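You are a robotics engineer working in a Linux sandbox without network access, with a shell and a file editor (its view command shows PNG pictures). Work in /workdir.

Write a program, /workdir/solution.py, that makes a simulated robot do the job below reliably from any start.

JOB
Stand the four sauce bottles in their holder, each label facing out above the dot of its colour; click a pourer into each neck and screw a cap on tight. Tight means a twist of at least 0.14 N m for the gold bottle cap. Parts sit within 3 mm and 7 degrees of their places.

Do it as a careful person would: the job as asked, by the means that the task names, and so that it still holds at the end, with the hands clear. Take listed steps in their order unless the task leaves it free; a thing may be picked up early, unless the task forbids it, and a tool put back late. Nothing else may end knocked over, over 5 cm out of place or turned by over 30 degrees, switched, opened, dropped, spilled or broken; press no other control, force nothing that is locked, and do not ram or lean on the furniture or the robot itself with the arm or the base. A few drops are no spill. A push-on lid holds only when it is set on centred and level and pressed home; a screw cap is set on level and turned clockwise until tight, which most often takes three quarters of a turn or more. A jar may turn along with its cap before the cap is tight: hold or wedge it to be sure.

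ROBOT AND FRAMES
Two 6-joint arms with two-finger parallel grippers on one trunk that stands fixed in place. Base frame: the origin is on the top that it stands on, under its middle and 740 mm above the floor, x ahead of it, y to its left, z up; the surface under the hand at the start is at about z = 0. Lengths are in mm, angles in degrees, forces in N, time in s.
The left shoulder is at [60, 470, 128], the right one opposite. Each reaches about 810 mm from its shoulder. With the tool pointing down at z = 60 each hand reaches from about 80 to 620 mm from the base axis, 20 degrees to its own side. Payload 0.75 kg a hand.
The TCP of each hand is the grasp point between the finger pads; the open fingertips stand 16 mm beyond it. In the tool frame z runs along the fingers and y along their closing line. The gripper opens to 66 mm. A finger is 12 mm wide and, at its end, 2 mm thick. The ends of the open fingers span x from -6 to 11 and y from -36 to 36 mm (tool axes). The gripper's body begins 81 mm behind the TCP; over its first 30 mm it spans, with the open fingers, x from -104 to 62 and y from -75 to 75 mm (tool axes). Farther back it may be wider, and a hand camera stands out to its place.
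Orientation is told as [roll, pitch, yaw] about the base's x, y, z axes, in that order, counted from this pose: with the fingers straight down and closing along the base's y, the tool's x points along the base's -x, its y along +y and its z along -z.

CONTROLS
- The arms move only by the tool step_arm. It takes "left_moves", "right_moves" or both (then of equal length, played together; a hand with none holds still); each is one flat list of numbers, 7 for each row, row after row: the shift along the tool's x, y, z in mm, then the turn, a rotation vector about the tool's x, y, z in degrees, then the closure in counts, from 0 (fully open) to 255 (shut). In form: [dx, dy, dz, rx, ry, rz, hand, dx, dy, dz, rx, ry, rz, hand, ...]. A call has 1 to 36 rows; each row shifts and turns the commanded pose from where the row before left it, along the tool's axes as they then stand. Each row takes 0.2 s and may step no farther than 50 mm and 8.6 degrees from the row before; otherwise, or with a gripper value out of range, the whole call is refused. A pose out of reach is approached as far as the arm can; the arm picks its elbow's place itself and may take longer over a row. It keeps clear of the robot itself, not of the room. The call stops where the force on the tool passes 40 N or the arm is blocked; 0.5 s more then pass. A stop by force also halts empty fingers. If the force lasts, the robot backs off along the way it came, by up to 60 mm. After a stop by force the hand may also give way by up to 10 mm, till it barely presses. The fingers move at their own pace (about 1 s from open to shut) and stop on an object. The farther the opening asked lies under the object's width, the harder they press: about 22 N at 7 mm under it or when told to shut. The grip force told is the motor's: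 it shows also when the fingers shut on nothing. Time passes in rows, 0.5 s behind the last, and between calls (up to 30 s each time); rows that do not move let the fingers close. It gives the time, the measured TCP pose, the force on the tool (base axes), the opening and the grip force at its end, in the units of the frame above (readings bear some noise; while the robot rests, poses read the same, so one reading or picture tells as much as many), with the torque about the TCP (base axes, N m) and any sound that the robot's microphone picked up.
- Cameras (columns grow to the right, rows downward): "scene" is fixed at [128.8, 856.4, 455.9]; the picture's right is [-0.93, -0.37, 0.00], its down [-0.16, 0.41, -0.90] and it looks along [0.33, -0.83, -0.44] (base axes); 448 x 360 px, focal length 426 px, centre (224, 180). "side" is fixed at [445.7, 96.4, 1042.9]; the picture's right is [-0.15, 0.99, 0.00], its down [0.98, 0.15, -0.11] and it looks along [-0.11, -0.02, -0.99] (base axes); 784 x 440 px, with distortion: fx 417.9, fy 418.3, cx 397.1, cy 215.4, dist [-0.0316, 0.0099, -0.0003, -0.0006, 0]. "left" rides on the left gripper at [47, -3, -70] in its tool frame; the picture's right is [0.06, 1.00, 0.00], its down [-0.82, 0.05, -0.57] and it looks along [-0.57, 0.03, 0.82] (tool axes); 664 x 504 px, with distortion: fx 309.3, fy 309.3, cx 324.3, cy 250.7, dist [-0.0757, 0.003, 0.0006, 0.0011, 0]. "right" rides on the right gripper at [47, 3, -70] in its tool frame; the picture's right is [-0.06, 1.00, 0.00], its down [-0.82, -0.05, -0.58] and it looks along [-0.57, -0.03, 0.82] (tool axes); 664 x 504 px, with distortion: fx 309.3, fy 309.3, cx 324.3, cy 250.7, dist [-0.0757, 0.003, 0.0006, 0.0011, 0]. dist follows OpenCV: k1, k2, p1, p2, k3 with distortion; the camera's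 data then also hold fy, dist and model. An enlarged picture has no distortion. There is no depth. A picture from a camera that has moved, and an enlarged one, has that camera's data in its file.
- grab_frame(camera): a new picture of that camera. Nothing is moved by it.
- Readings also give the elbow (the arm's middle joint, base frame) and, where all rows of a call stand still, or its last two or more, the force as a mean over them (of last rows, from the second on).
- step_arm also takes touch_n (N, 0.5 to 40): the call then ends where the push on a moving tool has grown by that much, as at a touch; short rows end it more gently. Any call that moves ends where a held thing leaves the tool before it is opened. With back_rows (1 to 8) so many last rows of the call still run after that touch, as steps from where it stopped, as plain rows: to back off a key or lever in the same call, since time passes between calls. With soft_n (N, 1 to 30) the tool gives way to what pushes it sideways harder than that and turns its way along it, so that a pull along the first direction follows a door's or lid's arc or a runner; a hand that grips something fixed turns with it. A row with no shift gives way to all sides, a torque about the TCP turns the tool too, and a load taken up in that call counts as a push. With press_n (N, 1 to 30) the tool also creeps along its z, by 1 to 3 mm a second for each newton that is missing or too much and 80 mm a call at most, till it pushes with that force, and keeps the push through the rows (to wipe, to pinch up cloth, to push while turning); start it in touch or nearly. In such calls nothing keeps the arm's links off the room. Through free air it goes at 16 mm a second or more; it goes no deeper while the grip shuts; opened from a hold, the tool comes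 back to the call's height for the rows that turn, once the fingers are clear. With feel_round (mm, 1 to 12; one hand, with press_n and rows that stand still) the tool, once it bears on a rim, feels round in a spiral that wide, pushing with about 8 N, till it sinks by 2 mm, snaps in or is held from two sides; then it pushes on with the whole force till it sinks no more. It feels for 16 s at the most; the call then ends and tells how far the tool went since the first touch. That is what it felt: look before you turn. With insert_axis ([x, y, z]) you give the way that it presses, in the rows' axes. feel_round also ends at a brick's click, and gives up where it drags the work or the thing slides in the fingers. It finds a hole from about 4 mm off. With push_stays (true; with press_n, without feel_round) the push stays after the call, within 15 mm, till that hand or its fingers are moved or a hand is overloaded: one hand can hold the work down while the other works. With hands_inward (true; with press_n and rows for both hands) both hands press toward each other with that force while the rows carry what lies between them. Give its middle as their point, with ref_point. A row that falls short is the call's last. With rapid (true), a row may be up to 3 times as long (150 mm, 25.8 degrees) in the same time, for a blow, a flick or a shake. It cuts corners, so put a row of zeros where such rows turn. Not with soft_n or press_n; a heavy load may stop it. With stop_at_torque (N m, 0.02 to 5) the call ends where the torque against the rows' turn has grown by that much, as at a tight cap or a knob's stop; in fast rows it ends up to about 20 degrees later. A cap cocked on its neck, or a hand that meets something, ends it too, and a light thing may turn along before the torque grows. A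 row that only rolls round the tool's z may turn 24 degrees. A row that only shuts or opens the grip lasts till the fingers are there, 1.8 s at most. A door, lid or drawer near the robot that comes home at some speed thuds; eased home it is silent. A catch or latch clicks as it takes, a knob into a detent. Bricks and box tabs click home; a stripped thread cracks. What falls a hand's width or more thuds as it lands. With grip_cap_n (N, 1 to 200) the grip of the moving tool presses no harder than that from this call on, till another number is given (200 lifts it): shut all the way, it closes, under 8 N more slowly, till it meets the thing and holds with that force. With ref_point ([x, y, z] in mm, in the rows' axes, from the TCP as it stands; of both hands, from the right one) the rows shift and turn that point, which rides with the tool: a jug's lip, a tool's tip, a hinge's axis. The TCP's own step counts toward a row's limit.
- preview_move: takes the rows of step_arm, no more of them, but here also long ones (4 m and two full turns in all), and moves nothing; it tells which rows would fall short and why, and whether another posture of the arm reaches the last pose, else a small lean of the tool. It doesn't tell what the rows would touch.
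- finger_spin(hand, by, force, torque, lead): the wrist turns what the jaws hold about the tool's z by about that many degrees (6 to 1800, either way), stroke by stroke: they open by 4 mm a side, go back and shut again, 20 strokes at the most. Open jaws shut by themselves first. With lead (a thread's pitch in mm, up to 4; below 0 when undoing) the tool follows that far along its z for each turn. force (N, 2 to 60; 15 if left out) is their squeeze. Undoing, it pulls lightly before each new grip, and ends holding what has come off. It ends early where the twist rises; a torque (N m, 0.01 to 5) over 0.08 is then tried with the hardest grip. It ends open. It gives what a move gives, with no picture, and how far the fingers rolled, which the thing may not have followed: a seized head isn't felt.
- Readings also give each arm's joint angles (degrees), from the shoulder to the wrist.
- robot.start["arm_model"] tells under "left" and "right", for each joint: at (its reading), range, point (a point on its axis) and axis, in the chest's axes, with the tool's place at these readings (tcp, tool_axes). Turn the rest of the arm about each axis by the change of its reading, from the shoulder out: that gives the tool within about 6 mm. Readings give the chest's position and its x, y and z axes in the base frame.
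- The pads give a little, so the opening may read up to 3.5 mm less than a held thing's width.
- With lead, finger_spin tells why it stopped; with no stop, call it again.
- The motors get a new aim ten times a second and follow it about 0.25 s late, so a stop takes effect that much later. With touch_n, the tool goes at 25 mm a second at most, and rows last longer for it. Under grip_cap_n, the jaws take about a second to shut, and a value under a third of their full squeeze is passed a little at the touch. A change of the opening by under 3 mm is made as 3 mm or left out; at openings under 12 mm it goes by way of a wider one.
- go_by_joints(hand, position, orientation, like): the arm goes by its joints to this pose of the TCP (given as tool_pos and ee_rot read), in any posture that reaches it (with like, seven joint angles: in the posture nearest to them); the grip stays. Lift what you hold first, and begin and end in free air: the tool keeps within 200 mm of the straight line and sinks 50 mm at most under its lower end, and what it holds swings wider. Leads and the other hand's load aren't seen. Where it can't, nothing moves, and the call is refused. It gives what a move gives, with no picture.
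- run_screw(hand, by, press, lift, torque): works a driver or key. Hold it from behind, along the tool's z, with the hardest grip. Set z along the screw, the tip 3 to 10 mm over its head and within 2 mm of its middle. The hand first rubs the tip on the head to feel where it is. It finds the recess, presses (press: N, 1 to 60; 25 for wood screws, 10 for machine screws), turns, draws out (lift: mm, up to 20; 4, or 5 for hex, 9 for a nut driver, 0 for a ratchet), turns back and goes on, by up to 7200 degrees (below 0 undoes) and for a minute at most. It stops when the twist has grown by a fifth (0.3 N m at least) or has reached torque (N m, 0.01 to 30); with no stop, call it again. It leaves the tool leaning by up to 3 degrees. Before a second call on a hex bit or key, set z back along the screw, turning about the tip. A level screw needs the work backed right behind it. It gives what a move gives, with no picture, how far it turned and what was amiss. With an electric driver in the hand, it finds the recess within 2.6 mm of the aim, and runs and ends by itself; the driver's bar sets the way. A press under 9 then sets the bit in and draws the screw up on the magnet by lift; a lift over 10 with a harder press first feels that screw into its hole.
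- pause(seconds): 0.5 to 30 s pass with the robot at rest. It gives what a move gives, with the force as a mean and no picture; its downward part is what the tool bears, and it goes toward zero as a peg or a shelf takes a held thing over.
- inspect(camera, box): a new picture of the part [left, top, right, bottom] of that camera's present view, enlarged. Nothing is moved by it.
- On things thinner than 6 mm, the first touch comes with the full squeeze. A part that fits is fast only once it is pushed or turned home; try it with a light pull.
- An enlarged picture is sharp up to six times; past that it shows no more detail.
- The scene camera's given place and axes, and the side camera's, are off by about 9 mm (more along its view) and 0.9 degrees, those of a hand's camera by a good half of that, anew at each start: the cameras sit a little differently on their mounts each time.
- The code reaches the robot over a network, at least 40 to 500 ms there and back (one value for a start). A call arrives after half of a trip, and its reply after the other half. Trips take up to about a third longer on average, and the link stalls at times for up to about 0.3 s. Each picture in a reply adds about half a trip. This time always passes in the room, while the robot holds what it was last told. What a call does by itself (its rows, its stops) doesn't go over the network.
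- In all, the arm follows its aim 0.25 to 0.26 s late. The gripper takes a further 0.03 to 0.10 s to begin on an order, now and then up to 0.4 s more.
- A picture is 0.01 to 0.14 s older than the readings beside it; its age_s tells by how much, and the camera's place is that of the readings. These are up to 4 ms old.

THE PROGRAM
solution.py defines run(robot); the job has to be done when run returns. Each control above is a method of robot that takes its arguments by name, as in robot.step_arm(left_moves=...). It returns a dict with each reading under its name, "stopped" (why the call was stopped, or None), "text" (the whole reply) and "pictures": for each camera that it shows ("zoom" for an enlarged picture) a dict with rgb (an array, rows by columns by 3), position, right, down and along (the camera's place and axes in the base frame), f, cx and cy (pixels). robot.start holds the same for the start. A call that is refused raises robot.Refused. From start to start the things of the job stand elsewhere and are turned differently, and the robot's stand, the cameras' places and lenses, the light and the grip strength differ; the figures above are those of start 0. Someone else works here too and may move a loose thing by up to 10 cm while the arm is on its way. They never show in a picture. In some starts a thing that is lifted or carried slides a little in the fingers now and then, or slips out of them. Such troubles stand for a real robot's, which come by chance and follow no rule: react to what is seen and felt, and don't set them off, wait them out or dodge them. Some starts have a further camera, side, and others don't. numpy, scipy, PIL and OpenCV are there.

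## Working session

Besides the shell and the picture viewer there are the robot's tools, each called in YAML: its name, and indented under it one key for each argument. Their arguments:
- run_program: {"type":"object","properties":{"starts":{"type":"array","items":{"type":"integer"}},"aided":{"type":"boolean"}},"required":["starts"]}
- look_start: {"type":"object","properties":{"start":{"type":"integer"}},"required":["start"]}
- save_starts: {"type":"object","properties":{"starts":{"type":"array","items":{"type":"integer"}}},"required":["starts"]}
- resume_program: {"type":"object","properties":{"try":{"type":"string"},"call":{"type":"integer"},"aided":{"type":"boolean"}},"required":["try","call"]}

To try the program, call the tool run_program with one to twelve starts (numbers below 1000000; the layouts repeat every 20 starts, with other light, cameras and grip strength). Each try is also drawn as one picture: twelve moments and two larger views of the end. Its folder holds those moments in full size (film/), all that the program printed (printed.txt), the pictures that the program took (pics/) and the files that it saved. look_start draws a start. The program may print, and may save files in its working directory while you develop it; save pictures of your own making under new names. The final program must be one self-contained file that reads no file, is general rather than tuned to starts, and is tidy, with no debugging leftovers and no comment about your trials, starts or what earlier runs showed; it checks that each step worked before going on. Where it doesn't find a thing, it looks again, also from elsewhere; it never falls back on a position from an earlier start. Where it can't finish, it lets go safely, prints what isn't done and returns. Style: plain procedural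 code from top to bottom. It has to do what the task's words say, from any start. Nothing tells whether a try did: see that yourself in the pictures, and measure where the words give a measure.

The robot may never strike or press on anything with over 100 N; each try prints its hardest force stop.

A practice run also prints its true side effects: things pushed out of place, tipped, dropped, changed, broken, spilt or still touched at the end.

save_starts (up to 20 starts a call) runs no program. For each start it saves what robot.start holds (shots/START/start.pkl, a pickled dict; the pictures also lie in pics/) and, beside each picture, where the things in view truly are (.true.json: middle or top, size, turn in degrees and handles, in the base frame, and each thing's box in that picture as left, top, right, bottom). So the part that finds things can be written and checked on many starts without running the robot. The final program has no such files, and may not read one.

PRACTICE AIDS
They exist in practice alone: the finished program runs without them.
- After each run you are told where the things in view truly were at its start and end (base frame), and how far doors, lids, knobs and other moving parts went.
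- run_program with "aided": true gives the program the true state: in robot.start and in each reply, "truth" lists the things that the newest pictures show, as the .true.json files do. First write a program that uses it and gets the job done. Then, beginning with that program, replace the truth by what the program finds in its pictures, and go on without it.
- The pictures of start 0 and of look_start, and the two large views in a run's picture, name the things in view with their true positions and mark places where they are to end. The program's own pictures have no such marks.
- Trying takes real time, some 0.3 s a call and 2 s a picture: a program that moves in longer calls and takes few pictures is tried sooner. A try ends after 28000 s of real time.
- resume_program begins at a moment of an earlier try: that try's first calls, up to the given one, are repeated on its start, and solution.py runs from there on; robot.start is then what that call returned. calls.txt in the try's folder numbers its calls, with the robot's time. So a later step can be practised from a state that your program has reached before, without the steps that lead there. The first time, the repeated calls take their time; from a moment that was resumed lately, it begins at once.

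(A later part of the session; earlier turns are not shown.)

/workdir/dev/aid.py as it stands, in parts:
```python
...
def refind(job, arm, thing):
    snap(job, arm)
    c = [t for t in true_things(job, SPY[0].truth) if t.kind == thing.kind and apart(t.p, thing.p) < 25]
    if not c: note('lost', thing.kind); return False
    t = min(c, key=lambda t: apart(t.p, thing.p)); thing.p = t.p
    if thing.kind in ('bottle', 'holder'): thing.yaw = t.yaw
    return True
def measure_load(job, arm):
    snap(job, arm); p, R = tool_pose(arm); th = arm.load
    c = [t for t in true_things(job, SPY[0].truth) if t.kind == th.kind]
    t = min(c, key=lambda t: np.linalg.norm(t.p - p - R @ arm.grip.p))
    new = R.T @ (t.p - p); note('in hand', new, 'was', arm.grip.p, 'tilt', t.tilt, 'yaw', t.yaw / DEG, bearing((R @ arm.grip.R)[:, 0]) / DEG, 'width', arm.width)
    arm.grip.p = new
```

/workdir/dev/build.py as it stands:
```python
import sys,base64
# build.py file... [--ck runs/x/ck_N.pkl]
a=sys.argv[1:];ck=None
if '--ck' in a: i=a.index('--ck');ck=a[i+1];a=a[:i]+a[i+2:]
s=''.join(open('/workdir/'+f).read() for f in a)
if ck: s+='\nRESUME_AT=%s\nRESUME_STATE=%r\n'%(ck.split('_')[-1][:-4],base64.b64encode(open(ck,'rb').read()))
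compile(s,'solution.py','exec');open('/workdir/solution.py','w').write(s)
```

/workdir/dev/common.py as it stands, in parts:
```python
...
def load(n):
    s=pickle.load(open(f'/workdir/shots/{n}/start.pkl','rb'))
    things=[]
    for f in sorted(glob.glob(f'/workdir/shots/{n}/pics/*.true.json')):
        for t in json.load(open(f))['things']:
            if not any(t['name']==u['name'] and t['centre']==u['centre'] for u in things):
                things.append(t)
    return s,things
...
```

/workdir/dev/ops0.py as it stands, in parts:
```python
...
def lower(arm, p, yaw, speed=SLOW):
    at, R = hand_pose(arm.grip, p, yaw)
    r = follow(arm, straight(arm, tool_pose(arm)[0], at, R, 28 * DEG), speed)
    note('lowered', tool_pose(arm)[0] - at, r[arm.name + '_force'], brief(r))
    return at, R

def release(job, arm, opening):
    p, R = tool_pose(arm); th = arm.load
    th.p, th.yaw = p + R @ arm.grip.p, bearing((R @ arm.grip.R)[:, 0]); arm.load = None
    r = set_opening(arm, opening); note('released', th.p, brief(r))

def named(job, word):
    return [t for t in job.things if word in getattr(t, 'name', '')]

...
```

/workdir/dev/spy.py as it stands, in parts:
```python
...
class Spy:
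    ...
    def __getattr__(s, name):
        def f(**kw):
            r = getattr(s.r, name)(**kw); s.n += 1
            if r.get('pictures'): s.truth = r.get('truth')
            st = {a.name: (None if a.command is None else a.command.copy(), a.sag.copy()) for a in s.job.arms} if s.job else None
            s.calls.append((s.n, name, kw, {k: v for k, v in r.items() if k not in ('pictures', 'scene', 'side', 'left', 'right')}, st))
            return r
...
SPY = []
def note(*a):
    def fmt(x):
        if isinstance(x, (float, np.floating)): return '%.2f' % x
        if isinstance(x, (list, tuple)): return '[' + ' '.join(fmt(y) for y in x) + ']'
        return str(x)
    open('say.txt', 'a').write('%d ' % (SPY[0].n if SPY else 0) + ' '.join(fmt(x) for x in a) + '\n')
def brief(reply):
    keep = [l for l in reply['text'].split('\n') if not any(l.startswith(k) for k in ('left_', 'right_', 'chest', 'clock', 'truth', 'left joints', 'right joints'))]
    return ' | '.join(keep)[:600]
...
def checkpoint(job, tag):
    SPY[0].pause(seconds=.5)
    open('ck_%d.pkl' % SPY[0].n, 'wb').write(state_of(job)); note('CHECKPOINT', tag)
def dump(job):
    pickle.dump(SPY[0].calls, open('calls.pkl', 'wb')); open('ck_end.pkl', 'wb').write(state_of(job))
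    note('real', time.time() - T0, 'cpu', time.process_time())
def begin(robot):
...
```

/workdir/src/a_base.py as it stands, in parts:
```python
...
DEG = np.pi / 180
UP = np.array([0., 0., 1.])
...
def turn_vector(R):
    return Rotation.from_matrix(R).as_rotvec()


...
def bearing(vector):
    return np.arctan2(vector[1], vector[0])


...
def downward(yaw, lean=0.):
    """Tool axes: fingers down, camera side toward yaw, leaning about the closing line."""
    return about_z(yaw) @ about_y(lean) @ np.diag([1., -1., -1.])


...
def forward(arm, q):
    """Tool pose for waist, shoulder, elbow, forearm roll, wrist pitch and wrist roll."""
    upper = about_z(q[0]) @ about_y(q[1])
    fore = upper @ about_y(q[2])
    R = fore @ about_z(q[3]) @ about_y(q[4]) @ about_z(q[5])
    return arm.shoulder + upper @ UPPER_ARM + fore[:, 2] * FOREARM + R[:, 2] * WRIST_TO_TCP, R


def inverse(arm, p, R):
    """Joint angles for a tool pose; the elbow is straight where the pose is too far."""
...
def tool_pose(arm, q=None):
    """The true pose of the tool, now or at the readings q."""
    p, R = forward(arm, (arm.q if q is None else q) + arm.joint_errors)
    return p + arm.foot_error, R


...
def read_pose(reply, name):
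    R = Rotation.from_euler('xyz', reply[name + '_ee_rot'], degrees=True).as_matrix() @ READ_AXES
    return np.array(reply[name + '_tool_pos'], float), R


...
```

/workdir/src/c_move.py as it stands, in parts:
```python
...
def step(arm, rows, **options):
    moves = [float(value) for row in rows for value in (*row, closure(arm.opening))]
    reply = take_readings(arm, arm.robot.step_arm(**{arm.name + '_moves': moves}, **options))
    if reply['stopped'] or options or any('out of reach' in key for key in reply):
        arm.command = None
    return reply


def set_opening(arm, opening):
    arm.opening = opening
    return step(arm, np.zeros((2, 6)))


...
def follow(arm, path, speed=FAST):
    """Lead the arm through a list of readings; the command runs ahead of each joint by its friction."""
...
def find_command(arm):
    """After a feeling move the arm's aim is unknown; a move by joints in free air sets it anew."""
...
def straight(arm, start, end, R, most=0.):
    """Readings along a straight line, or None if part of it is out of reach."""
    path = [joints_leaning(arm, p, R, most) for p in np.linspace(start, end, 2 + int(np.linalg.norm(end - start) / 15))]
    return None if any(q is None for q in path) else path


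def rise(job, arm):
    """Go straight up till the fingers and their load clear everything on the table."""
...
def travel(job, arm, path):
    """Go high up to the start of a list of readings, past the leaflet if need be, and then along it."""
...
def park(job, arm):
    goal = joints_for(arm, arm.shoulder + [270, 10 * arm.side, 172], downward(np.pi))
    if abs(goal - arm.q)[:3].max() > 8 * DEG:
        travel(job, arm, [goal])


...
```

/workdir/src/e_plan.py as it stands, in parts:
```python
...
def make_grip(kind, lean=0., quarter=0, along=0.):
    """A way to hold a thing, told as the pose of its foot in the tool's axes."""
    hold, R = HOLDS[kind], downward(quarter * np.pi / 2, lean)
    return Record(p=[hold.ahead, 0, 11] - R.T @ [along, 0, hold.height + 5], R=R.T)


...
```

```bash
cd /workdir; python3 - <<'E'
s=open('dev/spy.py').read()
s=s.replace("            r = getattr(s.r, name)(**kw); s.n += 1\n","            t0 = time.time(); r = getattr(s.r, name)(**kw); s.n += 1; r['wall'] = time.time() - t0\n")
open('dev/spy.py','w').write(s)
E
cat > dev/e7.py <<'E'
def run(robot):
    job = begin(robot); left, right = job.arms; arm = right
    try:
        b = named(job, 'raspberry')[0]
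        lower(arm, b.p + UP * 135, job.yaw)
        q = arm.q.copy(); q[5] = -165 * DEG; follow(arm, [q]); yaw = bearing((tool_pose(arm)[1] @ arm.grip.R)[:, 0])
        measure_load(job, arm)
        lower(arm, b.p + UP * 122, yaw); lower(arm, b.p + UP * 110, yaw)
        r = step(arm, np.zeros((10, 6)), press_n=8, feel_round=3); note('felt', brief(r), tool_pose(arm)[0], r['right_force'], r['clock']); measure_load(job, arm)
        def roll(n, d, **kw):
            r = step(arm, [[0, 0, 0, 0, 0, d]] * n, **kw)
            note('roll', arm.q[5] / DEG, tool_pose(arm)[0], r['right_ft_torque'], r['right_force'], brief(r), r['clock'], r['wall']); return r
        def back():
            set_opening(arm, 44); n = int(np.ceil((arm.q[5] / DEG + 160) / 24))
            roll(n, -(arm.q[5] / DEG + 160) / n); set_opening(arm, 0); note(arm.width)
        for k in range(2):
            roll(20, 16, press_n=3, stop_at_torque=.2); measure_load(job, arm); back()
        for k in range(3):
            for j in range(8):
                r = roll(8, 5, stop_at_torque=.15)
                if r['stopped']: break
            measure_load(job, arm)
            if r['stopped']: break
            back()
        for j in range(14):
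            r = roll(1, 1 + j // 3)
        measure_load(job, arm)
        release(job, arm, 54); rise(job, arm)
        SPY[0].inspect(camera='scene', box=[230, 110, 330, 200])
    except Exception:
        note(traceback.format_exc()); print(traceback.format_exc())
    dump(job)
E
python3 dev/build.py src/a_base.py src/b_pic.py src/c_move.py src/e_plan.py dev/spy.py dev/aid.py dev/ops0.py dev/e7.py --ck runs/008_start13/ck_158.pkl
```

```text
(no output)
```

resume_program:
  try: "008_start13"
  call: 158
  aided: true

```text
start 13: the program ran to its end; ended at 503 s after 72 calls; force stops 0; side effects: none; picture: runs/010_start13/film.png
truly, at the start (base frame, mm): oak bottle holder middle [273.0, 7.0, 16.0], turned 19.0 degrees; chocolate sauce bottle middle [542.0, -233.0, 52.0], turned 23.0 degrees; raspberry sauce bottle middle [425.0, 401.0, 52.0], turned 46.0 degrees; lemon sauce bottle middle [302.0, -131.0, 52.0], turned -92.0 degrees; blueberry sauce bottle middle [337.0, 219.0, 52.0], turned 26.0 degrees; white pourer middle [471.0, 204.0, 12.0], turned -178.0 degrees; white pourer middle [359.0, 339.0, 12.0], turned 67.0 degrees; white pourer middle [186.0, 404.0, 12.0], turned -9.0 degrees; white pourer middle [496.0, 480.0, 12.0], turned 79.0 degrees; gold bottle cap middle [455.0, -295.0, 16.0], turned 48.0 degrees; gold bottle cap middle [305.0, -213.0, 16.0], turned -49.0 degrees; gold bottle cap middle [389.0, -275.0, 16.0], turned 130.0 degrees; gold bottle cap middle [493.0, -161.0, 16.0], turned 11.0 degrees; bottling leaflet middle [618.0, 153.0, 133.0], turned -90.0 degrees
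truly, at the end (base frame, mm): oak bottle holder middle [227.0, 18.0, 16.0], turned 14.0 degrees; chocolate sauce bottle middle [542.0, -233.0, 52.0], turned 23.0 degrees; raspberry sauce bottle middle [191.0, 10.0, 62.0], turned 14.0 degrees; lemon sauce bottle middle [302.0, -131.0, 52.0], turned -92.0 degrees; blueberry sauce bottle middle [334.0, 45.0, 62.0], turned 14.0 degrees; white pourer middle [471.0, 204.0, 12.0], turned -178.0 degrees; white pourer middle [359.0, 339.0, 12.0], turned 67.0 degrees; white pourer middle [496.0, 480.0, 12.0], turned 79.0 degrees; gold bottle cap middle [455.0, -295.0, 16.0], turned 48.0 degrees; gold bottle cap middle [191.0, 10.0, 118.0], turned 6.0 degrees; gold bottle cap middle [389.0, -275.0, 16.0], turned 130.0 degrees; gold bottle cap middle [493.0, -161.0, 16.0], turned 11.0 degrees; bottling leaflet middle [618.0, 153.0, 133.0], turned -90.0 degrees
```

```bash
cd /workdir; cat runs/010*/say.txt
```

```text
159 lowered [-1.33  1.96  0.88] [-6.60 -17.40 -5.80] 
161 in hand [-0.54 -1.49 25.38] was [-0.1   1.18 24.94] tilt 0 yaw 124.00 51.08 width 30.90
162 lowered [ 1.78 -0.77 -3.  ] [6.90 18.20 3.80] 
163 lowered [-1.56  1.39 -2.11] [3.30 4.90 5.10] 
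164 felt the right tool went since the first touch: [-0.6, -0.2, -4.9] [240.37  -3.42 133.1 ] [-5.10 -14.60 5.80] 361.10
165 in hand [-0.59 -1.36 24.11] was [-0.54 -1.49 25.38] tilt 0 yaw 124.00 50.41 width 30.90
166 roll 154.05 [240.57  -3.74 129.55] [-0.24 -0.13 0.06] [-1.80 -6.00 7.30]  366.80 7.84
167 in hand [-0.04 -0.52 23.55] was [-0.59 -1.36 24.11] tilt 0 yaw 165.00 91.63 width 30.90
169 roll -159.24 [238.36  -4.17 118.73] [0.34 -0.08 -0.04] [-5.20 -12.80 -3.90]  372.90 2.59
170 31.80
171 roll 159.28 [240.95  -4.36 115.92] [-0.25 0.04 0.06] [1.80 2.30 12.60]  379.50 6.66
172 in hand [ 2.86 -0.05 11.95] was [-0.04 -0.52 23.55] tilt 1 yaw -154.00 86.37 width 31.80
174 roll -157.86 [256.43  -7.34 122.33] [0.13 0.29 -0.24] [8.50 -3.80 9.90]  385.40 3.02
175 0.00
176 roll -120.23 [238.42  -3.19 111.88] [0.19 -0.10 0.05] [-1.80 -8.50 1.70]  391.50 4.97
177 roll -80.45 [237.51  -2.68 111.27] [-0.18 0.08 0.09] [1.40 4.30 6.60]  394.20 2.91
178 roll -39.92 [239.85  -5.39 110.35] [-0.20 0.05 0.02] [-0.30 -6.30 3.70]  396.90 3.29
179 roll -0.18 [240.04  -4.88 109.18] [-0.43 0.10 0.01] [4.40 3.80 7.80]  399.60 3.23
180 roll 40.07 [235.72  -4.69 108.63] [0.06 0.04 0.01] [-4.70 -11.30 -1.20]  403.00 3.99
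181 roll 79.59 [235.43  -4.81 108.79] [-0.40 0.06 0.08] [-0.40 -0.90 9.30]  405.60 2.95
182 roll 119.74 [229.39  -2.81 109.35] [-0.25 0.25 0.14] [-4.60 -2.60 8.40]  408.20 3.03
183 roll 159.66 [225.96  -1.6  109.53] [-0.40 0.20 0.13] [-4.10 4.30 10.30]  410.80 3.31
184 in hand [47.84 10.91  9.13] was [ 2.86 -0.05 11.95] tilt 23 yaw -141.00 87.05 width 0.00
186 roll -158.29 [242.35  -5.28 110.7 ] [0.03 0.00 -0.06] [-0.10 -5.20 1.90]  418.50 3.84
187 0.00
188 roll -119.70 [238.02  -4.19 108.16] [0.39 -0.11 0.04] [-2.10 -6.80 -0.60]  423.20 1.66
189 roll -79.98 [237.82  -3.99 108.16] [0.21 -0.01 0.02] [-4.10 -8.80 -1.60]  425.80 2.32
190 roll -39.63 [238.02  -4.28 108.27] [0.34 -0.07 0.02] [-4.70 -11.20 -3.80]  428.50 2.38
191 roll 0.14 [237.72  -4.18 108.36] [0.34 -0.10 0.04] [-3.40 -9.80 -1.20]  431.10 2.02
192 roll 40.34 [237.72  -3.98 108.36] [0.08 -0.03 0.03] [-2.80 -7.80 -1.40]  433.90 2.16
193 roll 80.27 [237.62  -3.89 108.15] [0.05 0.00 0.03] [-1.30 -1.00 2.40]  436.50 1.93
194 roll 120.31 [237.82  -3.99 108.04] [0.35 -0.10 0.01] [-4.20 -12.50 -3.10]  439.20 2.28
195 roll 159.93 [237.72  -4.   107.83] [0.09 -0.03 0.03] [-2.70 -6.90 -0.50]  441.70 1.81
196 in hand [ 33.1  -22.03   5.02] was [47.84 10.91  9.13] tilt 2 yaw 62.00 85.87 width 0.00
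198 roll -158.61 [238.51  -2.99 108.46] [0.29 -0.06 -0.04] [-1.60 -5.70 -0.20]  448.10 3.36
199 0.00
200 roll -119.89 [238.32  -3.39 107.75] [0.27 -0.01 -0.01] [-0.30 -1.70 1.20]  452.60 1.83
201 roll -80.21 [238.22  -3.49 108.05] [-0.07 0.07 0.02] [-1.30 -0.20 1.20]  455.20 1.78
202 roll -39.97 [238.32  -3.59 107.75] [0.32 -0.08 0.05] [-2.40 -6.00 -1.50]  457.80 1.82
203 roll 0.06 [238.22  -3.69 107.64] [0.04 0.00 0.03] [-1.30 -4.90 0.20]  460.40 1.64
204 roll 39.93 [238.22  -3.49 107.14] [0.16 -0.05 0.08] [0.20 0.60 0.90]  463.10 1.73
205 roll 80.11 [237.82  -3.9  106.93] [0.33 -0.15 0.02] [-2.60 -6.30 -1.90]  465.60 1.43
206 roll 120.03 [237.52  -4.   106.62] [-0.19 0.01 0.02] [-1.10 -1.70 1.20]  468.20 1.76
207 roll 159.71 [237.02  -4.11 105.4 ] [-0.32 0.16 0.03] [1.50 4.90 3.90]  470.70 1.54
208 in hand [ 12.82 -42.88   2.97] was [ 33.1  -22.03   5.02] tilt 0 yaw 58.00 86.08 width 0.00
210 roll -159.14 [239.02  -3.09 109.77] [-0.08 0.01 -0.06] [1.60 2.70 3.50]  477.20 3.22
211 0.00
212 roll -159.29 [238.83  -3.8  108.55] [0.24 0.01 -0.01] [-0.40 -2.80 0.10]  480.40 0.63
213 roll -158.13 [238.62  -3.79 108.46] [0.34 -0.01 -0.02] [-3.20 -8.40 -1.80]  481.60 0.72
214 roll -157.20 [238.52  -3.79 108.45] [0.36 -0.08 0.00] [-3.30 -8.70 -1.00]  482.90 0.88
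215 roll -155.31 [238.42  -3.69 108.46] [0.15 0.02 0.04] [0.40 -0.90 1.30]  484.20 0.80
216 roll -153.29 [238.22  -3.79 108.35] [0.15 0.00 0.01] [-0.50 -0.70 1.20]  485.40 1.05
217 roll -151.16 [238.12  -3.79 108.26] [0.25 -0.08 0.01] [-1.30 -8.70 -0.60]  486.50 0.95
218 roll -147.96 [238.02  -3.69 108.25] [0.23 -0.04 0.02] [-1.60 -6.10 -1.90]  487.80 0.81
219 roll -145.12 [237.92  -3.69 108.15] [0.25 -0.02 0.02] [-1.40 -7.70 -0.80]  489.00 0.79
220 roll -141.91 [237.82  -3.59 108.15] [0.22 -0.03 0.00] [-3.70 -7.20 -0.40]  490.20 0.67
221 roll -138.31 [237.82  -3.59 108.05] [0.06 0.04 0.00] [0.50 1.10 2.80]  491.40 0.74
222 roll -134.31 [237.72  -3.59 107.85] [0.16 -0.04 0.01] [-1.20 -5.00 0.70]  492.50 0.65
223 roll -130.23 [238.02  -3.59 107.85] [0.25 -0.01 0.03] [-0.50 -0.90 0.60]  493.70 0.69
224 roll -125.57 [238.02  -3.69 107.64] [0.02 -0.04 0.05] [-0.40 -0.90 0.80]  494.80 0.70
225 roll -120.45 [237.72  -3.59 107.44] [0.31 -0.07 0.04] [-1.90 -5.80 -1.00]  496.00 0.70
226 in hand [-41.77 -18.89   5.86] was [ 12.82 -42.88   2.97] tilt 0 yaw 6.00 6.30 width 0.00
227 released [194.07  10.6  102.  ] 
230 real 168.75 cpu 1.01
```

```bash
cd /workdir; cat > dev/f1.py <<'E'
import sys,pickle
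exec(open('/workdir/src/a_base.py').read())
np.set_printoptions(precision=2,suppress=True,linewidth=220,sign=' ',floatmode='fixed')
C=pickle.load(open(sys.argv[1]+'/calls.pkl','rb'));lo,hi=int(sys.argv[2]),int(sys.argv[3])
A={h:Record(name=h,shoulder=np.array([60,470.*s,128])) for h,s in (('left',1),('right',-1))}
last={}
for n,name,kw,r,st in C:
    if 'left_tool_pos' not in r: continue
    for h in A:
        q=inverse(A[h],*read_pose(r,h))
        if name=='step_arm' and h+'_moves' in kw and st[h][0] is not None and h in last and lo<=n<=hi:
            print(n,h[0],len(kw[h+'_moves'])//7,'q',(q[1:3]/DEG).round().astype(int),'dq',np.clip((q-last[h])[:5]/DEG,-9,9),'e',(st[h][0]-q)[:5]/DEG)
        last[h]=q
E
python3 dev/f1.py runs/008_start13 40 157
```

```text
40 r 18 q [ 37  43] dq [ 9.00  9.00 -9.00 -9.00 -1.51] e [ 0.31  0.74 -2.86 -0.46  0.92]
42 r 6 q [  0  98] dq [ 0.24 -9.00  9.00 -1.67 -9.00] e [-0.04 -1.24 -1.32 -0.04  0.45]
44 r 10 q [ 42  32] dq [-9.00  9.00 -9.00  9.00  9.00] e [-0.26  0.20 -2.06  0.41  1.13]
46 r 31 q [ 24  65] dq [ 4.87 -9.00  9.00 -5.49 -9.00] e [ 0.05 -2.55  0.36 -0.05 -0.43]
48 r 15 q [-17  93] dq [-9.00 -9.00  9.00 -8.16  9.00] e [-0.31 -1.22 -0.29 -0.19  0.49]
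50 l 11 q [  5  97] dq [-9.00  9.00  3.98 -0.58 -9.00] e [-0.34 -0.02 -0.17 -0.02 -0.17]
52 l 6 q [   7  104] dq [-0.35  2.13  6.94  0.64 -9.00] e [-0.02  0.17 -0.17  0.05 -0.29]
54 l 8 q [  10  108] dq [ 0.55  2.84  4.17 -0.88 -7.15] e [ 0.14  0.38 -0.55 -0.20  0.09]
55 l 5 q [  11  108] dq [-0.32  1.37 -0.13  0.65 -0.82] e [-0.18 -0.06 -0.10  0.11 -0.15]
56 l 4 q [  11  108] dq [ 0.01 -0.53  0.35 -0.56 -0.28] e [ 0.30 -1.97  0.01 -0.23 -0.11]
57 l 4 q [  11  109] dq [ 0.18 -0.02  0.47  0.47 -0.49] e [ 0.19  0.14 -0.35  0.16  0.37]
58 l 4 q [  11  108] dq [-0.21  0.60 -1.21 -0.45  0.97] e [-0.11 -0.34 -0.71 -0.20  0.25]
59 l 4 q [  11  109] dq [ 0.33 -0.49  1.08  0.39 -0.81] e [ 0.06 -2.33  0.25  0.25 -0.18]
60 l 4 q [  10  108] dq [-0.66 -0.22 -0.51 -0.09  1.08] e [ 0.09 -2.11 -0.67 -0.41 -0.09]
61 l 2 q [  10  108] dq [-0.05 -0.14 -0.10 -0.30 -0.19] e [ 0.14 -1.97 -0.57 -0.10  0.10]
62 l 2 q [  10  108] dq [-0.00 -0.00 -0.06  0.00  0.06] e [ 0.14 -1.96 -0.51 -0.10  0.04]
63 l 11 q [  3  86] dq [ 0.19 -7.00 -9.00  0.03  9.00] e [-0.05 -2.41 -0.89 -0.10  0.08]
64 l 9 q [ 39  47] dq [-9.00  9.00 -9.00  0.47  3.00] e [-0.26 -1.87 -0.32 -0.06 -0.12]
67 l 9 q [ 40  52] dq [-0.70  1.79  4.96 -0.80 -5.90] e [-0.01 -0.56 -0.36 -0.11  0.28]
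68 l 6 q [ 40  52] dq [ 0.48  0.01  0.24  0.78  1.49] e [ 0.15 -3.25 -0.60  0.26 -0.02]
69 l 5 q [ 40  51] dq [-0.34 -0.65 -0.83 -0.39 -1.83] e [-0.15 -3.30 -1.02 -0.18 -0.08]
70 l 4 q [ 40  52] dq [ 0.28 -0.03  0.54  0.37  1.16] e [ 0.08 -3.32  0.19  0.20  0.30]
71 l 4 q [ 40  53] dq [-0.48 -0.11  0.55 -0.31 -0.78] e [-0.02 -3.22 -0.36 -0.30 -0.15]
72 l 4 q [ 40  52] dq [ 0.44 -0.09 -0.53  0.22  0.66] e [ 0.25 -1.15 -1.02  0.17  0.35]
74 l 8 q [ 39  55] dq [-0.12 -0.03  2.92 -0.38 -3.51] e [-0.12 -0.94  0.95 -0.17 -0.95]
75 l 6 q [ 40  58] dq [ 0.02  0.33  3.04  0.37 -3.16] e [ 0.30 -0.67  0.48  0.32 -0.48]
76 l 2 q [ 40  58] dq [ 0.01 -0.02  0.04  0.00 -0.02] e [ 0.29 -0.65  0.44  0.32 -0.47]
77 l 8 q [ 41  36] dq [ 0.32  1.13 -9.00  0.29  9.00] e [-0.03 -0.29 -0.99  0.03  0.29]
79 l 13 q [  5  97] dq [ 9.00 -9.00  9.00 -0.54 -9.00] e [ 0.07 -1.41  0.20 -0.15  0.10]
81 l 6 q [   6  104] dq [-0.55  0.56  7.02  0.60 -9.00] e [-0.00 -0.23  0.37 -0.01 -0.23]
83 l 9 q [  10  108] dq [ 0.62  4.03  4.07 -0.86 -7.04] e [ 0.11 -0.20  0.27 -0.22 -0.20]
84 l 4 q [  10  109] dq [-0.20  0.67  0.76  0.64 -1.44] e [-0.38 -0.13  0.11  0.13 -0.15]
85 l 4 q [  11  109] dq [-0.42  0.15 -0.34 -0.65 -0.17] e [-0.04 -0.20 -0.90 -0.07  0.02]
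86 l 4 q [  11  108] dq [ 0.67  0.07 -0.07  0.61  0.87] e [ 0.02 -2.33  0.55  0.32 -0.00]
87 l 3 q [  10  109] dq [-0.58 -0.18  0.46 -0.40 -1.24] e [-0.14 -2.30  0.34 -0.08 -0.21]
88 l 4 q [  10  109] dq [ 0.38 -0.13 -0.38  0.46  0.97] e [ 0.11 -2.17 -0.68  0.26  0.22]
89 l 5 q [  11  109] dq [-0.33  0.17  0.24 -0.34 -0.70] e [-0.10 -0.30  0.46 -0.26 -0.26]
90 l 2 q [  11  109] dq [-0.03  0.10  0.12 -0.04 -0.08] e [-0.07 -0.40  0.34 -0.22 -0.18]
91 l 2 q [  11  109] dq [ 0.00  0.08 -0.12 -0.04  0.17] e [-0.07 -0.48  0.45 -0.19 -0.35]
92 l 12 q [  3  86] dq [-0.29 -7.59 -9.00 -0.01  9.00] e [ 0.22 -2.37 -0.94 -0.16  0.17]
93 l 16 q [ 32  60] dq [-9.00  9.00 -9.00  0.04 -3.09] e [-0.16 -2.27 -0.59 -0.03 -0.08]
96 l 9 q [ 33  65] dq [-0.03  1.14  5.17  0.42 -6.30] e [-0.14 -0.57 -0.29  0.04 -0.29]
97 l 5 q [ 33  66] dq [-0.01 -0.05  0.33 -0.72 -0.38] e [-0.13 -2.82 -0.31 -0.13 -0.12]
98 l 3 q [ 33  65] dq [-0.02 -0.03 -0.03  0.70  0.46] e [-0.11 -3.04 -0.28  0.20  0.39]
99 l 3 q [ 33  66] dq [ 0.21 -0.22  0.04 -0.40 -0.62] e [ 0.10 -3.05 -0.32 -0.28 -0.08]
100 l 3 q [ 32  66] dq [-0.30 -0.12  0.15  0.21  0.87] e [-0.16 -2.93 -0.47  0.24  0.18]
101 l 4 q [ 32  65] dq [ 0.19 -0.06 -0.67  0.10 -0.76] e [ 0.18 -0.88 -1.02  0.14 -0.40]
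103 l 6 q [ 33  68] dq [-0.19  0.37  2.87 -0.31 -2.95] e [-0.16 -0.08 -0.04 -0.24 -0.37]
104 l 6 q [ 34  70] dq [ 0.07  1.11  1.69  0.31 -2.19] e [ 0.23  0.22 -0.49  0.18 -0.23]
105 l 2 q [ 34  70] dq [ 0.08  0.18  0.41 -0.00 -0.69] e [ 0.14  0.04 -0.91  0.18  0.46]
106 l 9 q [ 33  52] dq [ 0.01 -1.44 -9.00  0.21  9.00] e [ 0.13 -0.28 -1.62 -0.04  0.59]
108 l 16 q [-40 145] dq [ 9.00 -9.00  9.00 -0.65 -9.00] e [-0.13  0.72 -0.28 -0.17  0.03]
110 l 7 q [-31 154] dq [-0.19  9.00  9.00  0.65 -9.00] e [-0.70 -0.21  0.16  0.04  0.21]
112 l 6 q [-29 157] dq [-0.24  1.79  2.63 -0.90 -4.90] e [-0.64  0.19  0.07 -0.05  0.07]
113 l 5 q [-27 157] dq [ 0.18  1.87  0.58  1.14 -2.36] e [-0.36  0.39  0.33 -0.09 -0.29]
114 l 3 q [-27 157] dq [-0.49  0.17  0.17 -0.39 -0.13] e [-0.38  0.41  0.42 -0.93 -0.51]
115 l 2 q [-27 157] dq [ 0.22  0.11  0.03 -0.25 -0.04] e [-0.60  0.30  0.39 -0.68 -0.48]
116 l 2 q [-27 157] dq [-0.04  0.11  0.01  0.00 -0.02] e [-0.57  0.19  0.38 -0.68 -0.46]
117 l 11 q [-42 131] dq [-0.46 -9.00 -9.00 -0.20  9.00] e [-0.10 -1.06 -0.75 -0.48  0.42]
118 l 14 q [ 32  51] dq [-9.00  9.00 -9.00  0.05  7.60] e [-0.03 -0.58 -0.01 -0.33 -0.76]
120 l 10 q [ 33  59] dq [ 0.62  1.53  8.16 -0.04 -9.00] e [ 0.13 -0.18  0.38 -0.14 -0.41]
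121 l 6 q [ 33  60] dq [-0.44 -0.67  0.75  0.42  0.98] e [-0.08 -3.11  0.02 -0.38 -0.24]
122 l 5 q [ 32  58] dq [ 0.46 -1.01 -1.08 -0.78 -1.05] e [ 0.05 -3.03 -0.45 -0.43 -0.63]
123 l 6 q [ 32  60] dq [-0.51 -0.07  1.49  1.13  0.49] e [-0.10 -0.89 -0.02 -0.40  0.09]
124 l 4 q [ 32  59] dq [ 0.36 -0.01 -1.18 -1.20 -0.43] e [ 0.18 -0.74 -0.82 -0.38 -0.37]
125 l 4 q [ 32  59] dq [-0.18 -0.02  0.55  1.09  0.89] e [-0.15 -0.56  0.24 -0.24 -0.11]
128 l 10 q [ 31  62] dq [ 0.01 -0.25  3.03 -0.23 -4.97] e [-0.13 -0.39 -2.80 -0.02  4.75]
134 l 17 q [-17  93] dq [ 9.00 -9.00  9.00 -0.05  8.63] e [ 0.45 -1.48  0.05  0.03  0.19]
135 r 12 q [   4  107] dq [ 9.00  9.00  9.00  1.92 -9.00] e [-0.49 -0.41  0.14  0.01 -0.21]
137 r 6 q [   8  114] dq [-1.30  3.61  6.90 -0.77 -9.00] e [-0.16 -0.17 -0.27 -0.22  0.14]
139 r 7 q [  11  115] dq [ 0.98  2.80  1.00  0.79 -3.67] e [-0.02 -0.39  0.00 -0.04  0.13]
140 r 5 q [  11  115] dq [-0.47  0.57  0.74 -0.67 -1.22] e [-0.21 -0.25  0.07 -0.39 -0.11]
141 r 3 q [  12  116] dq [ 0.34  0.23  0.15  0.42 -0.40] e [ 0.06 -0.34 -0.07  0.04  0.05]
142 r 5 q [  12  115] dq [-0.24 -0.10 -0.85 -0.45  0.73] e [-0.23 -2.33 -0.36 -0.29  0.29]
143 r 4 q [  11  116] dq [ 0.57 -0.22  1.32  0.44 -1.20] e [-0.28 -2.11  0.29  0.15  0.12]
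144 r 4 q [  12  115] dq [-0.86  0.28 -0.97 -0.45  1.13] e [-0.28 -0.38 -0.49 -0.17  0.42]
145 r 4 q [  12  116] dq [ 0.70  0.14  0.93  0.71 -0.81] e [-0.18 -0.52  0.20  0.01 -0.06]
146 r 2 q [  12  116] dq [ 0.05 -0.00  0.10  0.04 -0.20] e [-0.23 -0.52  0.10 -0.03  0.14]
147 r 2 q [  12  116] dq [ 0.02  0.05 -0.08 -0.04  0.12] e [-0.25 -0.57  0.17  0.01  0.01]
148 r 12 q [-1 97] dq [ 0.09 -9.00 -9.00 -0.08  9.00] e [-0.34 -1.57 -1.48 -0.00  1.04]
149 r 8 q [ 28  56] dq [ 9.00  9.00 -9.00 -0.81  9.00] e [ 0.02 -0.16 -1.35 -0.13  0.20]
151 r 9 q [ 31  60] dq [ 0.09  3.06  4.04  0.73 -5.55] e [-0.00 -0.47  0.46  0.21 -0.53]
152 r 6 q [ 30  62] dq [ 0.02 -1.87  1.82 -0.58 -0.92] e [-0.02 -2.92  0.45 -0.08 -0.36]
153 r 3 q [ 29  62] dq [-0.21 -0.81  0.56  0.58 -0.00] e [-0.23 -2.55 -0.11  0.25  0.63]
154 r 4 q [ 29  61] dq [ 0.15  0.40 -0.96 -0.40  0.71] e [ 0.19 -0.59 -0.36 -0.22  0.10]
155 r 4 q [ 29  62] dq [ 0.02  0.05  0.86  0.62 -0.78] e [ 0.17 -2.68  0.37 -0.11 -0.45]
156 r 4 q [ 29  62] dq [ 0.06 -0.31 -0.35 -0.94  0.24] e [ 0.11 -2.46 -0.95 -0.27  0.35]
```

```bash
cd /workdir; cat > dev/e8.py <<'E'
FRICTION = np.array([.12, .9, .35, .2, .17, .2]) * DEG
def run(robot):
    job = begin(robot); left, right = job.arms; arm = right
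    rng = np.random.default_rng(1)
    try:
        b = named(job, 'raspberry')[0]
        lower(arm, b.p + UP * 135, job.yaw)
        q = arm.q.copy(); q[5] = -165 * DEG; follow(arm, [q]); yaw = bearing((tool_pose(arm)[1] @ arm.grip.R)[:, 0])
        lower(arm, b.p + UP * 122, yaw); lower(arm, b.p + UP * 110, yaw)
        r = step(arm, np.zeros((5, 6)), press_n=8, feel_round=3); note('felt', brief(r), tool_pose(arm)[0], r['right_force'], r['clock']); measure_load(job, arm)
        cap = arm.load
        def roll(n, d, dz=0, **kw):
            r = step(arm, [[0, 0, dz, 0, 0, d]] * n, **kw)
            note('roll', arm.q[5] / DEG, tool_pose(arm)[0], r['right_ft_torque'], r['right_force'], brief(r), r['clock'], r['wall']); return r
        def back():
            p, R = tool_pose(arm); cap.p = p + R @ arm.grip.p
            arm.opening = 46; step(arm, [[0, 0, -6, 0, 0, 0], [0] * 6, [0] * 6, [0, 0, -16, 0, 0, 0], [0, 0, -16, 0, 0, 0]]); note('up', tool_pose(arm)[0])
            n = int(np.ceil((arm.q[5] / DEG + 162) / 24)); roll(n, -(arm.q[5] / DEG + 162) / n)
            find_command(arm); refind(job, arm, cap); note('cap', cap.p)
            arm.grip = make_grip('cap'); arm.grip.p[2] += 4; arm.sag[1] = -1.1 * DEG
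            lower(arm, cap.p, bearing((tool_pose(arm)[1] @ arm.grip.R)[:, 0]))
            set_opening(arm, 0); note(arm.width, tool_pose(arm)[0])
        roll(14, 23, press_n=3, stop_at_torque=.2); measure_load(job, arm); back()
        roll(14, 23, .2, stop_at_torque=.2); measure_load(job, arm); back()
        for k in range(2):
            r = roll(36, 9, .075, stop_at_torque=.15); measure_load(job, arm)
            if r['stopped']: break
            back()
        for j in range(12):
            r = roll(1, 1 + j // 3)
        measure_load(job, arm)
        roll(1, -3)
        checkpoint(job, 'tight')
        R = tool_pose(arm)[1]
        for k in range(2):
            r = step(arm, [[*(R.T @ [4, -3, 0]), 0, 0, 0]] * 9); note('drag', tool_pose(arm)[0], r['right_force'], brief(r))
        release(job, arm, 54); rise(job, arm); park(job, arm)
        arm = left; LOG = []
        for P in ((300, 200), (480, 150)):
            travel(job, arm, straight(arm, np.r_[P, 240.], np.r_[P, 190.], downward(np.pi), .5))
            base = arm.q.copy()
            for k in range(30):
                goal = base + np.r_[rng.uniform(-.25, .25), 0, 0, rng.uniform(-.6, .6, 2), 0] * DEG
                J = np.array([1, 0, 0, 1, 1, 0], bool); mode = k % 3; q0 = arm.q.copy()
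                if mode == 0: cs = [np.where(J, goal + FRICTION * np.sign(goal - arm.q), arm.command)]
                if mode == 1: cs = [np.where(J, goal + FRICTION * s, arm.command) for s in (-6, -6, -2, 1)]
                if mode == 2: cs = [np.where(J, goal + FRICTION * s, arm.command) for s in (-5, 4, -3, 2, -1, 0)]
                ps = [forward(arm, c) for c in [arm.command] + cs]; arm.command = cs[-1]
                step(arm, [[*R.T @ (p2 - p), *turn_vector(R.T @ R2) / DEG] for (p, R), (p2, R2) in zip(ps, ps[1:])])
                LOG.append(np.r_[mode, (goal - q0)[J] / DEG, (arm.q - goal)[J] / DEG, (arm.q - q0)[1:3] / DEG])
        pickle.dump(np.array(LOG), open('trim.pkl', 'wb'))
    except Exception:
        note(traceback.format_exc()); print(traceback.format_exc())
    dump(job)
E
python3 dev/build.py src/a_base.py src/b_pic.py src/c_move.py src/e_plan.py dev/spy.py dev/aid.py dev/ops0.py dev/e8.py --ck runs/008_start13/ck_158.pkl
```

```text
(no output)
```

resume_program:
  try: "008_start13"
  call: 158
  aided: true

```text
start 13: the program ran to its end; ended at 580 s after 120 calls; force stops 0; side effects: none; picture: runs/011_start13/film.png
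truly, at the start (base frame, mm): oak bottle holder middle [273.0, 7.0, 16.0], turned 19.0 degrees; chocolate sauce bottle middle [542.0, -233.0, 52.0], turned 23.0 degrees; raspberry sauce bottle middle [425.0, 401.0, 52.0], turned 46.0 degrees; lemon sauce bottle middle [302.0, -131.0, 52.0], turned -92.0 degrees; blueberry sauce bottle middle [337.0, 219.0, 52.0], turned 26.0 degrees; white pourer middle [471.0, 204.0, 12.0], turned -178.0 degrees; white pourer middle [359.0, 339.0, 12.0], turned 67.0 degrees; white pourer middle [186.0, 404.0, 12.0], turned -9.0 degrees; white pourer middle [496.0, 480.0, 12.0], turned 79.0 degrees; gold bottle cap middle [455.0, -295.0, 16.0], turned 48.0 degrees; gold bottle cap middle [305.0, -213.0, 16.0], turned -49.0 degrees; gold bottle cap middle [389.0, -275.0, 16.0], turned 130.0 degrees; gold bottle cap middle [493.0, -161.0, 16.0], turned 11.0 degrees; bottling leaflet middle [618.0, 153.0, 133.0], turned -90.0 degrees
truly, at the end (base frame, mm): oak bottle holder middle [314.0, -33.0, 16.0], turned 34.0 degrees; chocolate sauce bottle middle [542.0, -233.0, 52.0], turned 23.0 degrees; raspberry sauce bottle middle [283.0, -54.0, 62.0], turned 34.0 degrees; lemon sauce bottle middle [302.0, -131.0, 52.0], turned -92.0 degrees; blueberry sauce bottle middle [406.0, 31.0, 62.0], turned 34.0 degrees; white pourer middle [471.0, 204.0, 12.0], turned -178.0 degrees; white pourer middle [359.0, 339.0, 12.0], turned 67.0 degrees; white pourer middle [496.0, 480.0, 12.0], turned 79.0 degrees; gold bottle cap middle [455.0, -295.0, 16.0], turned 48.0 degrees; gold bottle cap middle [283.0, -54.0, 117.0], turned -119.0 degrees; gold bottle cap middle [389.0, -275.0, 16.0], turned 130.0 degrees; gold bottle cap middle [493.0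, -161.0, 16.0], turned 11.0 degrees; bottling leaflet middle [618.0, 153.0, 133.0], turned -90.0 degrees
```

```bash
cd /workdir; cat runs/011*/say.txt; python3 -c "
import pickle,glob,numpy as np
np.set_printoptions(precision=2,suppress=True,linewidth=200)
L=pickle.load(open(glob.glob('runs/011*/trim.pkl')[0],'rb'))
for m in range(3):
  for h in (L[:30],L[30:]):
    S=h[h[:,0]==m]; print(m,S[:,4:].mean(0),S[:,4:].std(0),(S[:,4:7]*np.sign(S[:,1:4])).mean(0))
"
```

```text
159 lowered [-0.41  1.24  0.07] [-6.40 -17.10 -5.70] 
161 lowered [ 0.19 -0.69 -1.26] [8.00 17.50 4.40] 
162 lowered [-0.95  1.68  1.17] [2.40 4.30 4.40] 
163 felt the right tool went since the first touch: [-0.4, 0.5, -0.6] [238.75  -1.58 140.26] [-1.10 -2.10 13.40] 359.90
164 in hand [-0.32 -1.   25.27] was [-0.1   1.18 24.94] tilt 1 yaw 124.00 50.59 width 30.90
165 roll 156.49 [243.02  -5.3  140.78] [-0.46 0.10 0.07] [3.00 1.70 11.40]  364.40 7.67
166 in hand [ 0.61 -1.13 24.78] was [-0.32 -1.   25.27] tilt 2 yaw 163.00 89.08 width 30.90
167 up [239.91  -3.13 169.27]
168 roll -161.18 [239.1   -2.74 167.24] [0.31 -0.19 -0.04] [-3.30 -9.40 -3.60]  371.10 3.20
170 cap [241.07  -4.4  109.  ]
171 lowered [ 1.95 -3.09 -2.66] [7.00 18.70 3.00] 
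172 32.10 [242.55  -8.22 138.76]
173 roll 159.06 [241.53  -6.71 137.9 ] [0.37 -0.16 0.07] [1.70 4.80 -0.50]  380.40 5.00
174 in hand [ 2.49 -0.65 29.88] was [ 1.  0. 32.] tilt 2 yaw -154.00 86.65 width 31.80
175 up [242.67  -7.63 172.9 ]
176 roll -161.27 [243.37  -7.52 175.22] [-0.08 0.09 0.01] [3.50 10.20 1.40]  386.90 2.55
178 cap [241.07  -8.4  106.  ]
179 lowered [-0.38  2.81 -1.8 ] [6.80 14.80 2.40] 
180 31.40 [240.02  -7.02 135.2 ]
181 roll 162.20 [240.52  -7.82 133.56] [-0.21 0.02 0.07] [4.30 5.70 -0.90]  401.10 11.15
182 in hand [ 1.25 -0.77 28.56] was [ 1.  0. 32.] tilt 1 yaw -116.00 83.61 width 31.10
183 up [238.97  -8.76 165.08]
184 roll -161.04 [238.96  -7.55 169.7 ] [-0.32 0.18 0.00] [7.20 16.30 3.70]  407.70 2.67
186 cap [242.07  -7.4  104.  ]
187 lowered [ 0.04 -0.5  -4.48] [0.30 2.40 4.00] 
188 31.20 [241.54  -9.24 128.68]
189 roll 161.79 [241.64  -9.86 125.99] [-0.11 0.25 0.07] [4.00 10.80 9.90]  422.50 13.33
190 in hand [ 1.57 -0.71 24.98] was [ 1.  0. 32.] tilt 1 yaw -80.00 83.71 width 31.00
191 up [242.29 -10.38 157.86]
192 roll -161.33 [243.6  -10.27 160.86] [-0.18 0.07 0.00] [2.10 4.10 3.20]  429.00 2.44
194 cap [242.07  -8.4  101.  ]
195 lowered [-2.35 -1.34 -4.38] [1.60 6.40 4.40] 
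196 31.60 [239.05 -10.58 127.21]
197 roll -161.05 [239.05 -10.48 127.21] [-0.42 0.15 0.07] [3.50 10.00 9.50]  436.50 1.30
198 roll -159.91 [238.95 -10.47 127.22] [0.44 -0.03 0.05] [-3.60 -12.20 -0.20]  437.80 1.42
199 roll -159.22 [238.94 -10.38 127.22] [-0.39 0.12 0.07] [4.20 9.60 8.40]  439.10 1.16
200 roll -156.97 [238.95 -10.38 127.21] [0.28 -0.08 0.02] [-3.20 -8.60 0.40]  440.20 1.27
201 roll -155.14 [238.84 -10.28 127.22] [0.17 0.01 0.12] [-1.00 -2.90 0.70]  441.40 1.15
202 roll -153.14 [238.74 -10.18 127.21] [0.13 0.02 0.07] [-1.30 -2.70 -0.30]  442.60 1.24
203 roll -149.98 [238.54 -10.07 127.22] [0.03 0.06 0.07] [-0.80 -1.30 0.40]  443.80 1.25
204 roll -147.08 [238.44  -9.97 127.12] [-0.02 0.05 0.09] [-0.20 0.50 1.60]  445.00 1.16
205 roll -144.11 [238.34  -9.88 127.01] [0.01 0.09 0.03] [0.30 0.20 1.30]  446.10 1.48
206 roll -140.13 [238.24  -9.68 127.01] [-0.04 0.09 0.05] [0.20 1.30 1.00]  447.30 1.40
207 roll -136.33 [238.03  -9.48 127.01] [0.15 0.03 0.07] [-4.20 -11.30 -0.10]  448.50 1.15
208 roll -132.05 [238.03  -9.09 126.99] [0.09 0.01 0.10] [-4.90 -11.00 -0.20]  449.60 1.30
209 in hand [ 3.86 -0.79 25.93] was [ 1.  0. 32.] tilt 1 yaw -109.00 17.61 width 31.60
210 roll -134.25 [238.43  -9.08 126.9 ] [0.46 -0.04 -0.08] [-3.50 -5.60 0.00]  451.40 1.42
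211 CHECKPOINT tight
212 drag [257.21 -24.09 128.44] [-3.20 16.20 8.50] 
213 drag [302.58 -53.27 127.89] [0.30 7.50 3.50] 
214 released [305.27 -51.17 101.89] 
278 real 245.94 cpu 1.59
0 [ 0.06  0.02 -0.07  0.    0.07] [0.11 0.13 0.23 0.04 0.08] [ 0.03 -0.01 -0.11]
0 [ 0.07  0.01 -0.18 -0.01  0.12] [0.07 0.11 0.22 0.08 0.25] [-0.01  0.02  0.09]
1 [ 0.01 -0.04 -0.09  0.02  0.02] [0.19 0.11 0.12 0.07 0.08] [-0.11 -0.06 -0.09]
1 [ 0.12 -0.06 -0.22  0.02 -0.03] [0.1  0.13 0.23 0.08 0.4 ] [-0.12  0.08 -0.09]
2 [ 0.01 -0.06 -0.05  0.03  0.01] [0.14 0.1  0.12 0.08 0.08] [ 0.01 -0.06  0.02]
2 [ 0.12 -0.11 -0.08  0.05 -0.19] [0.08 0.09 0.26 0.11 0.55] [-0.06 -0.02  0.02]
```

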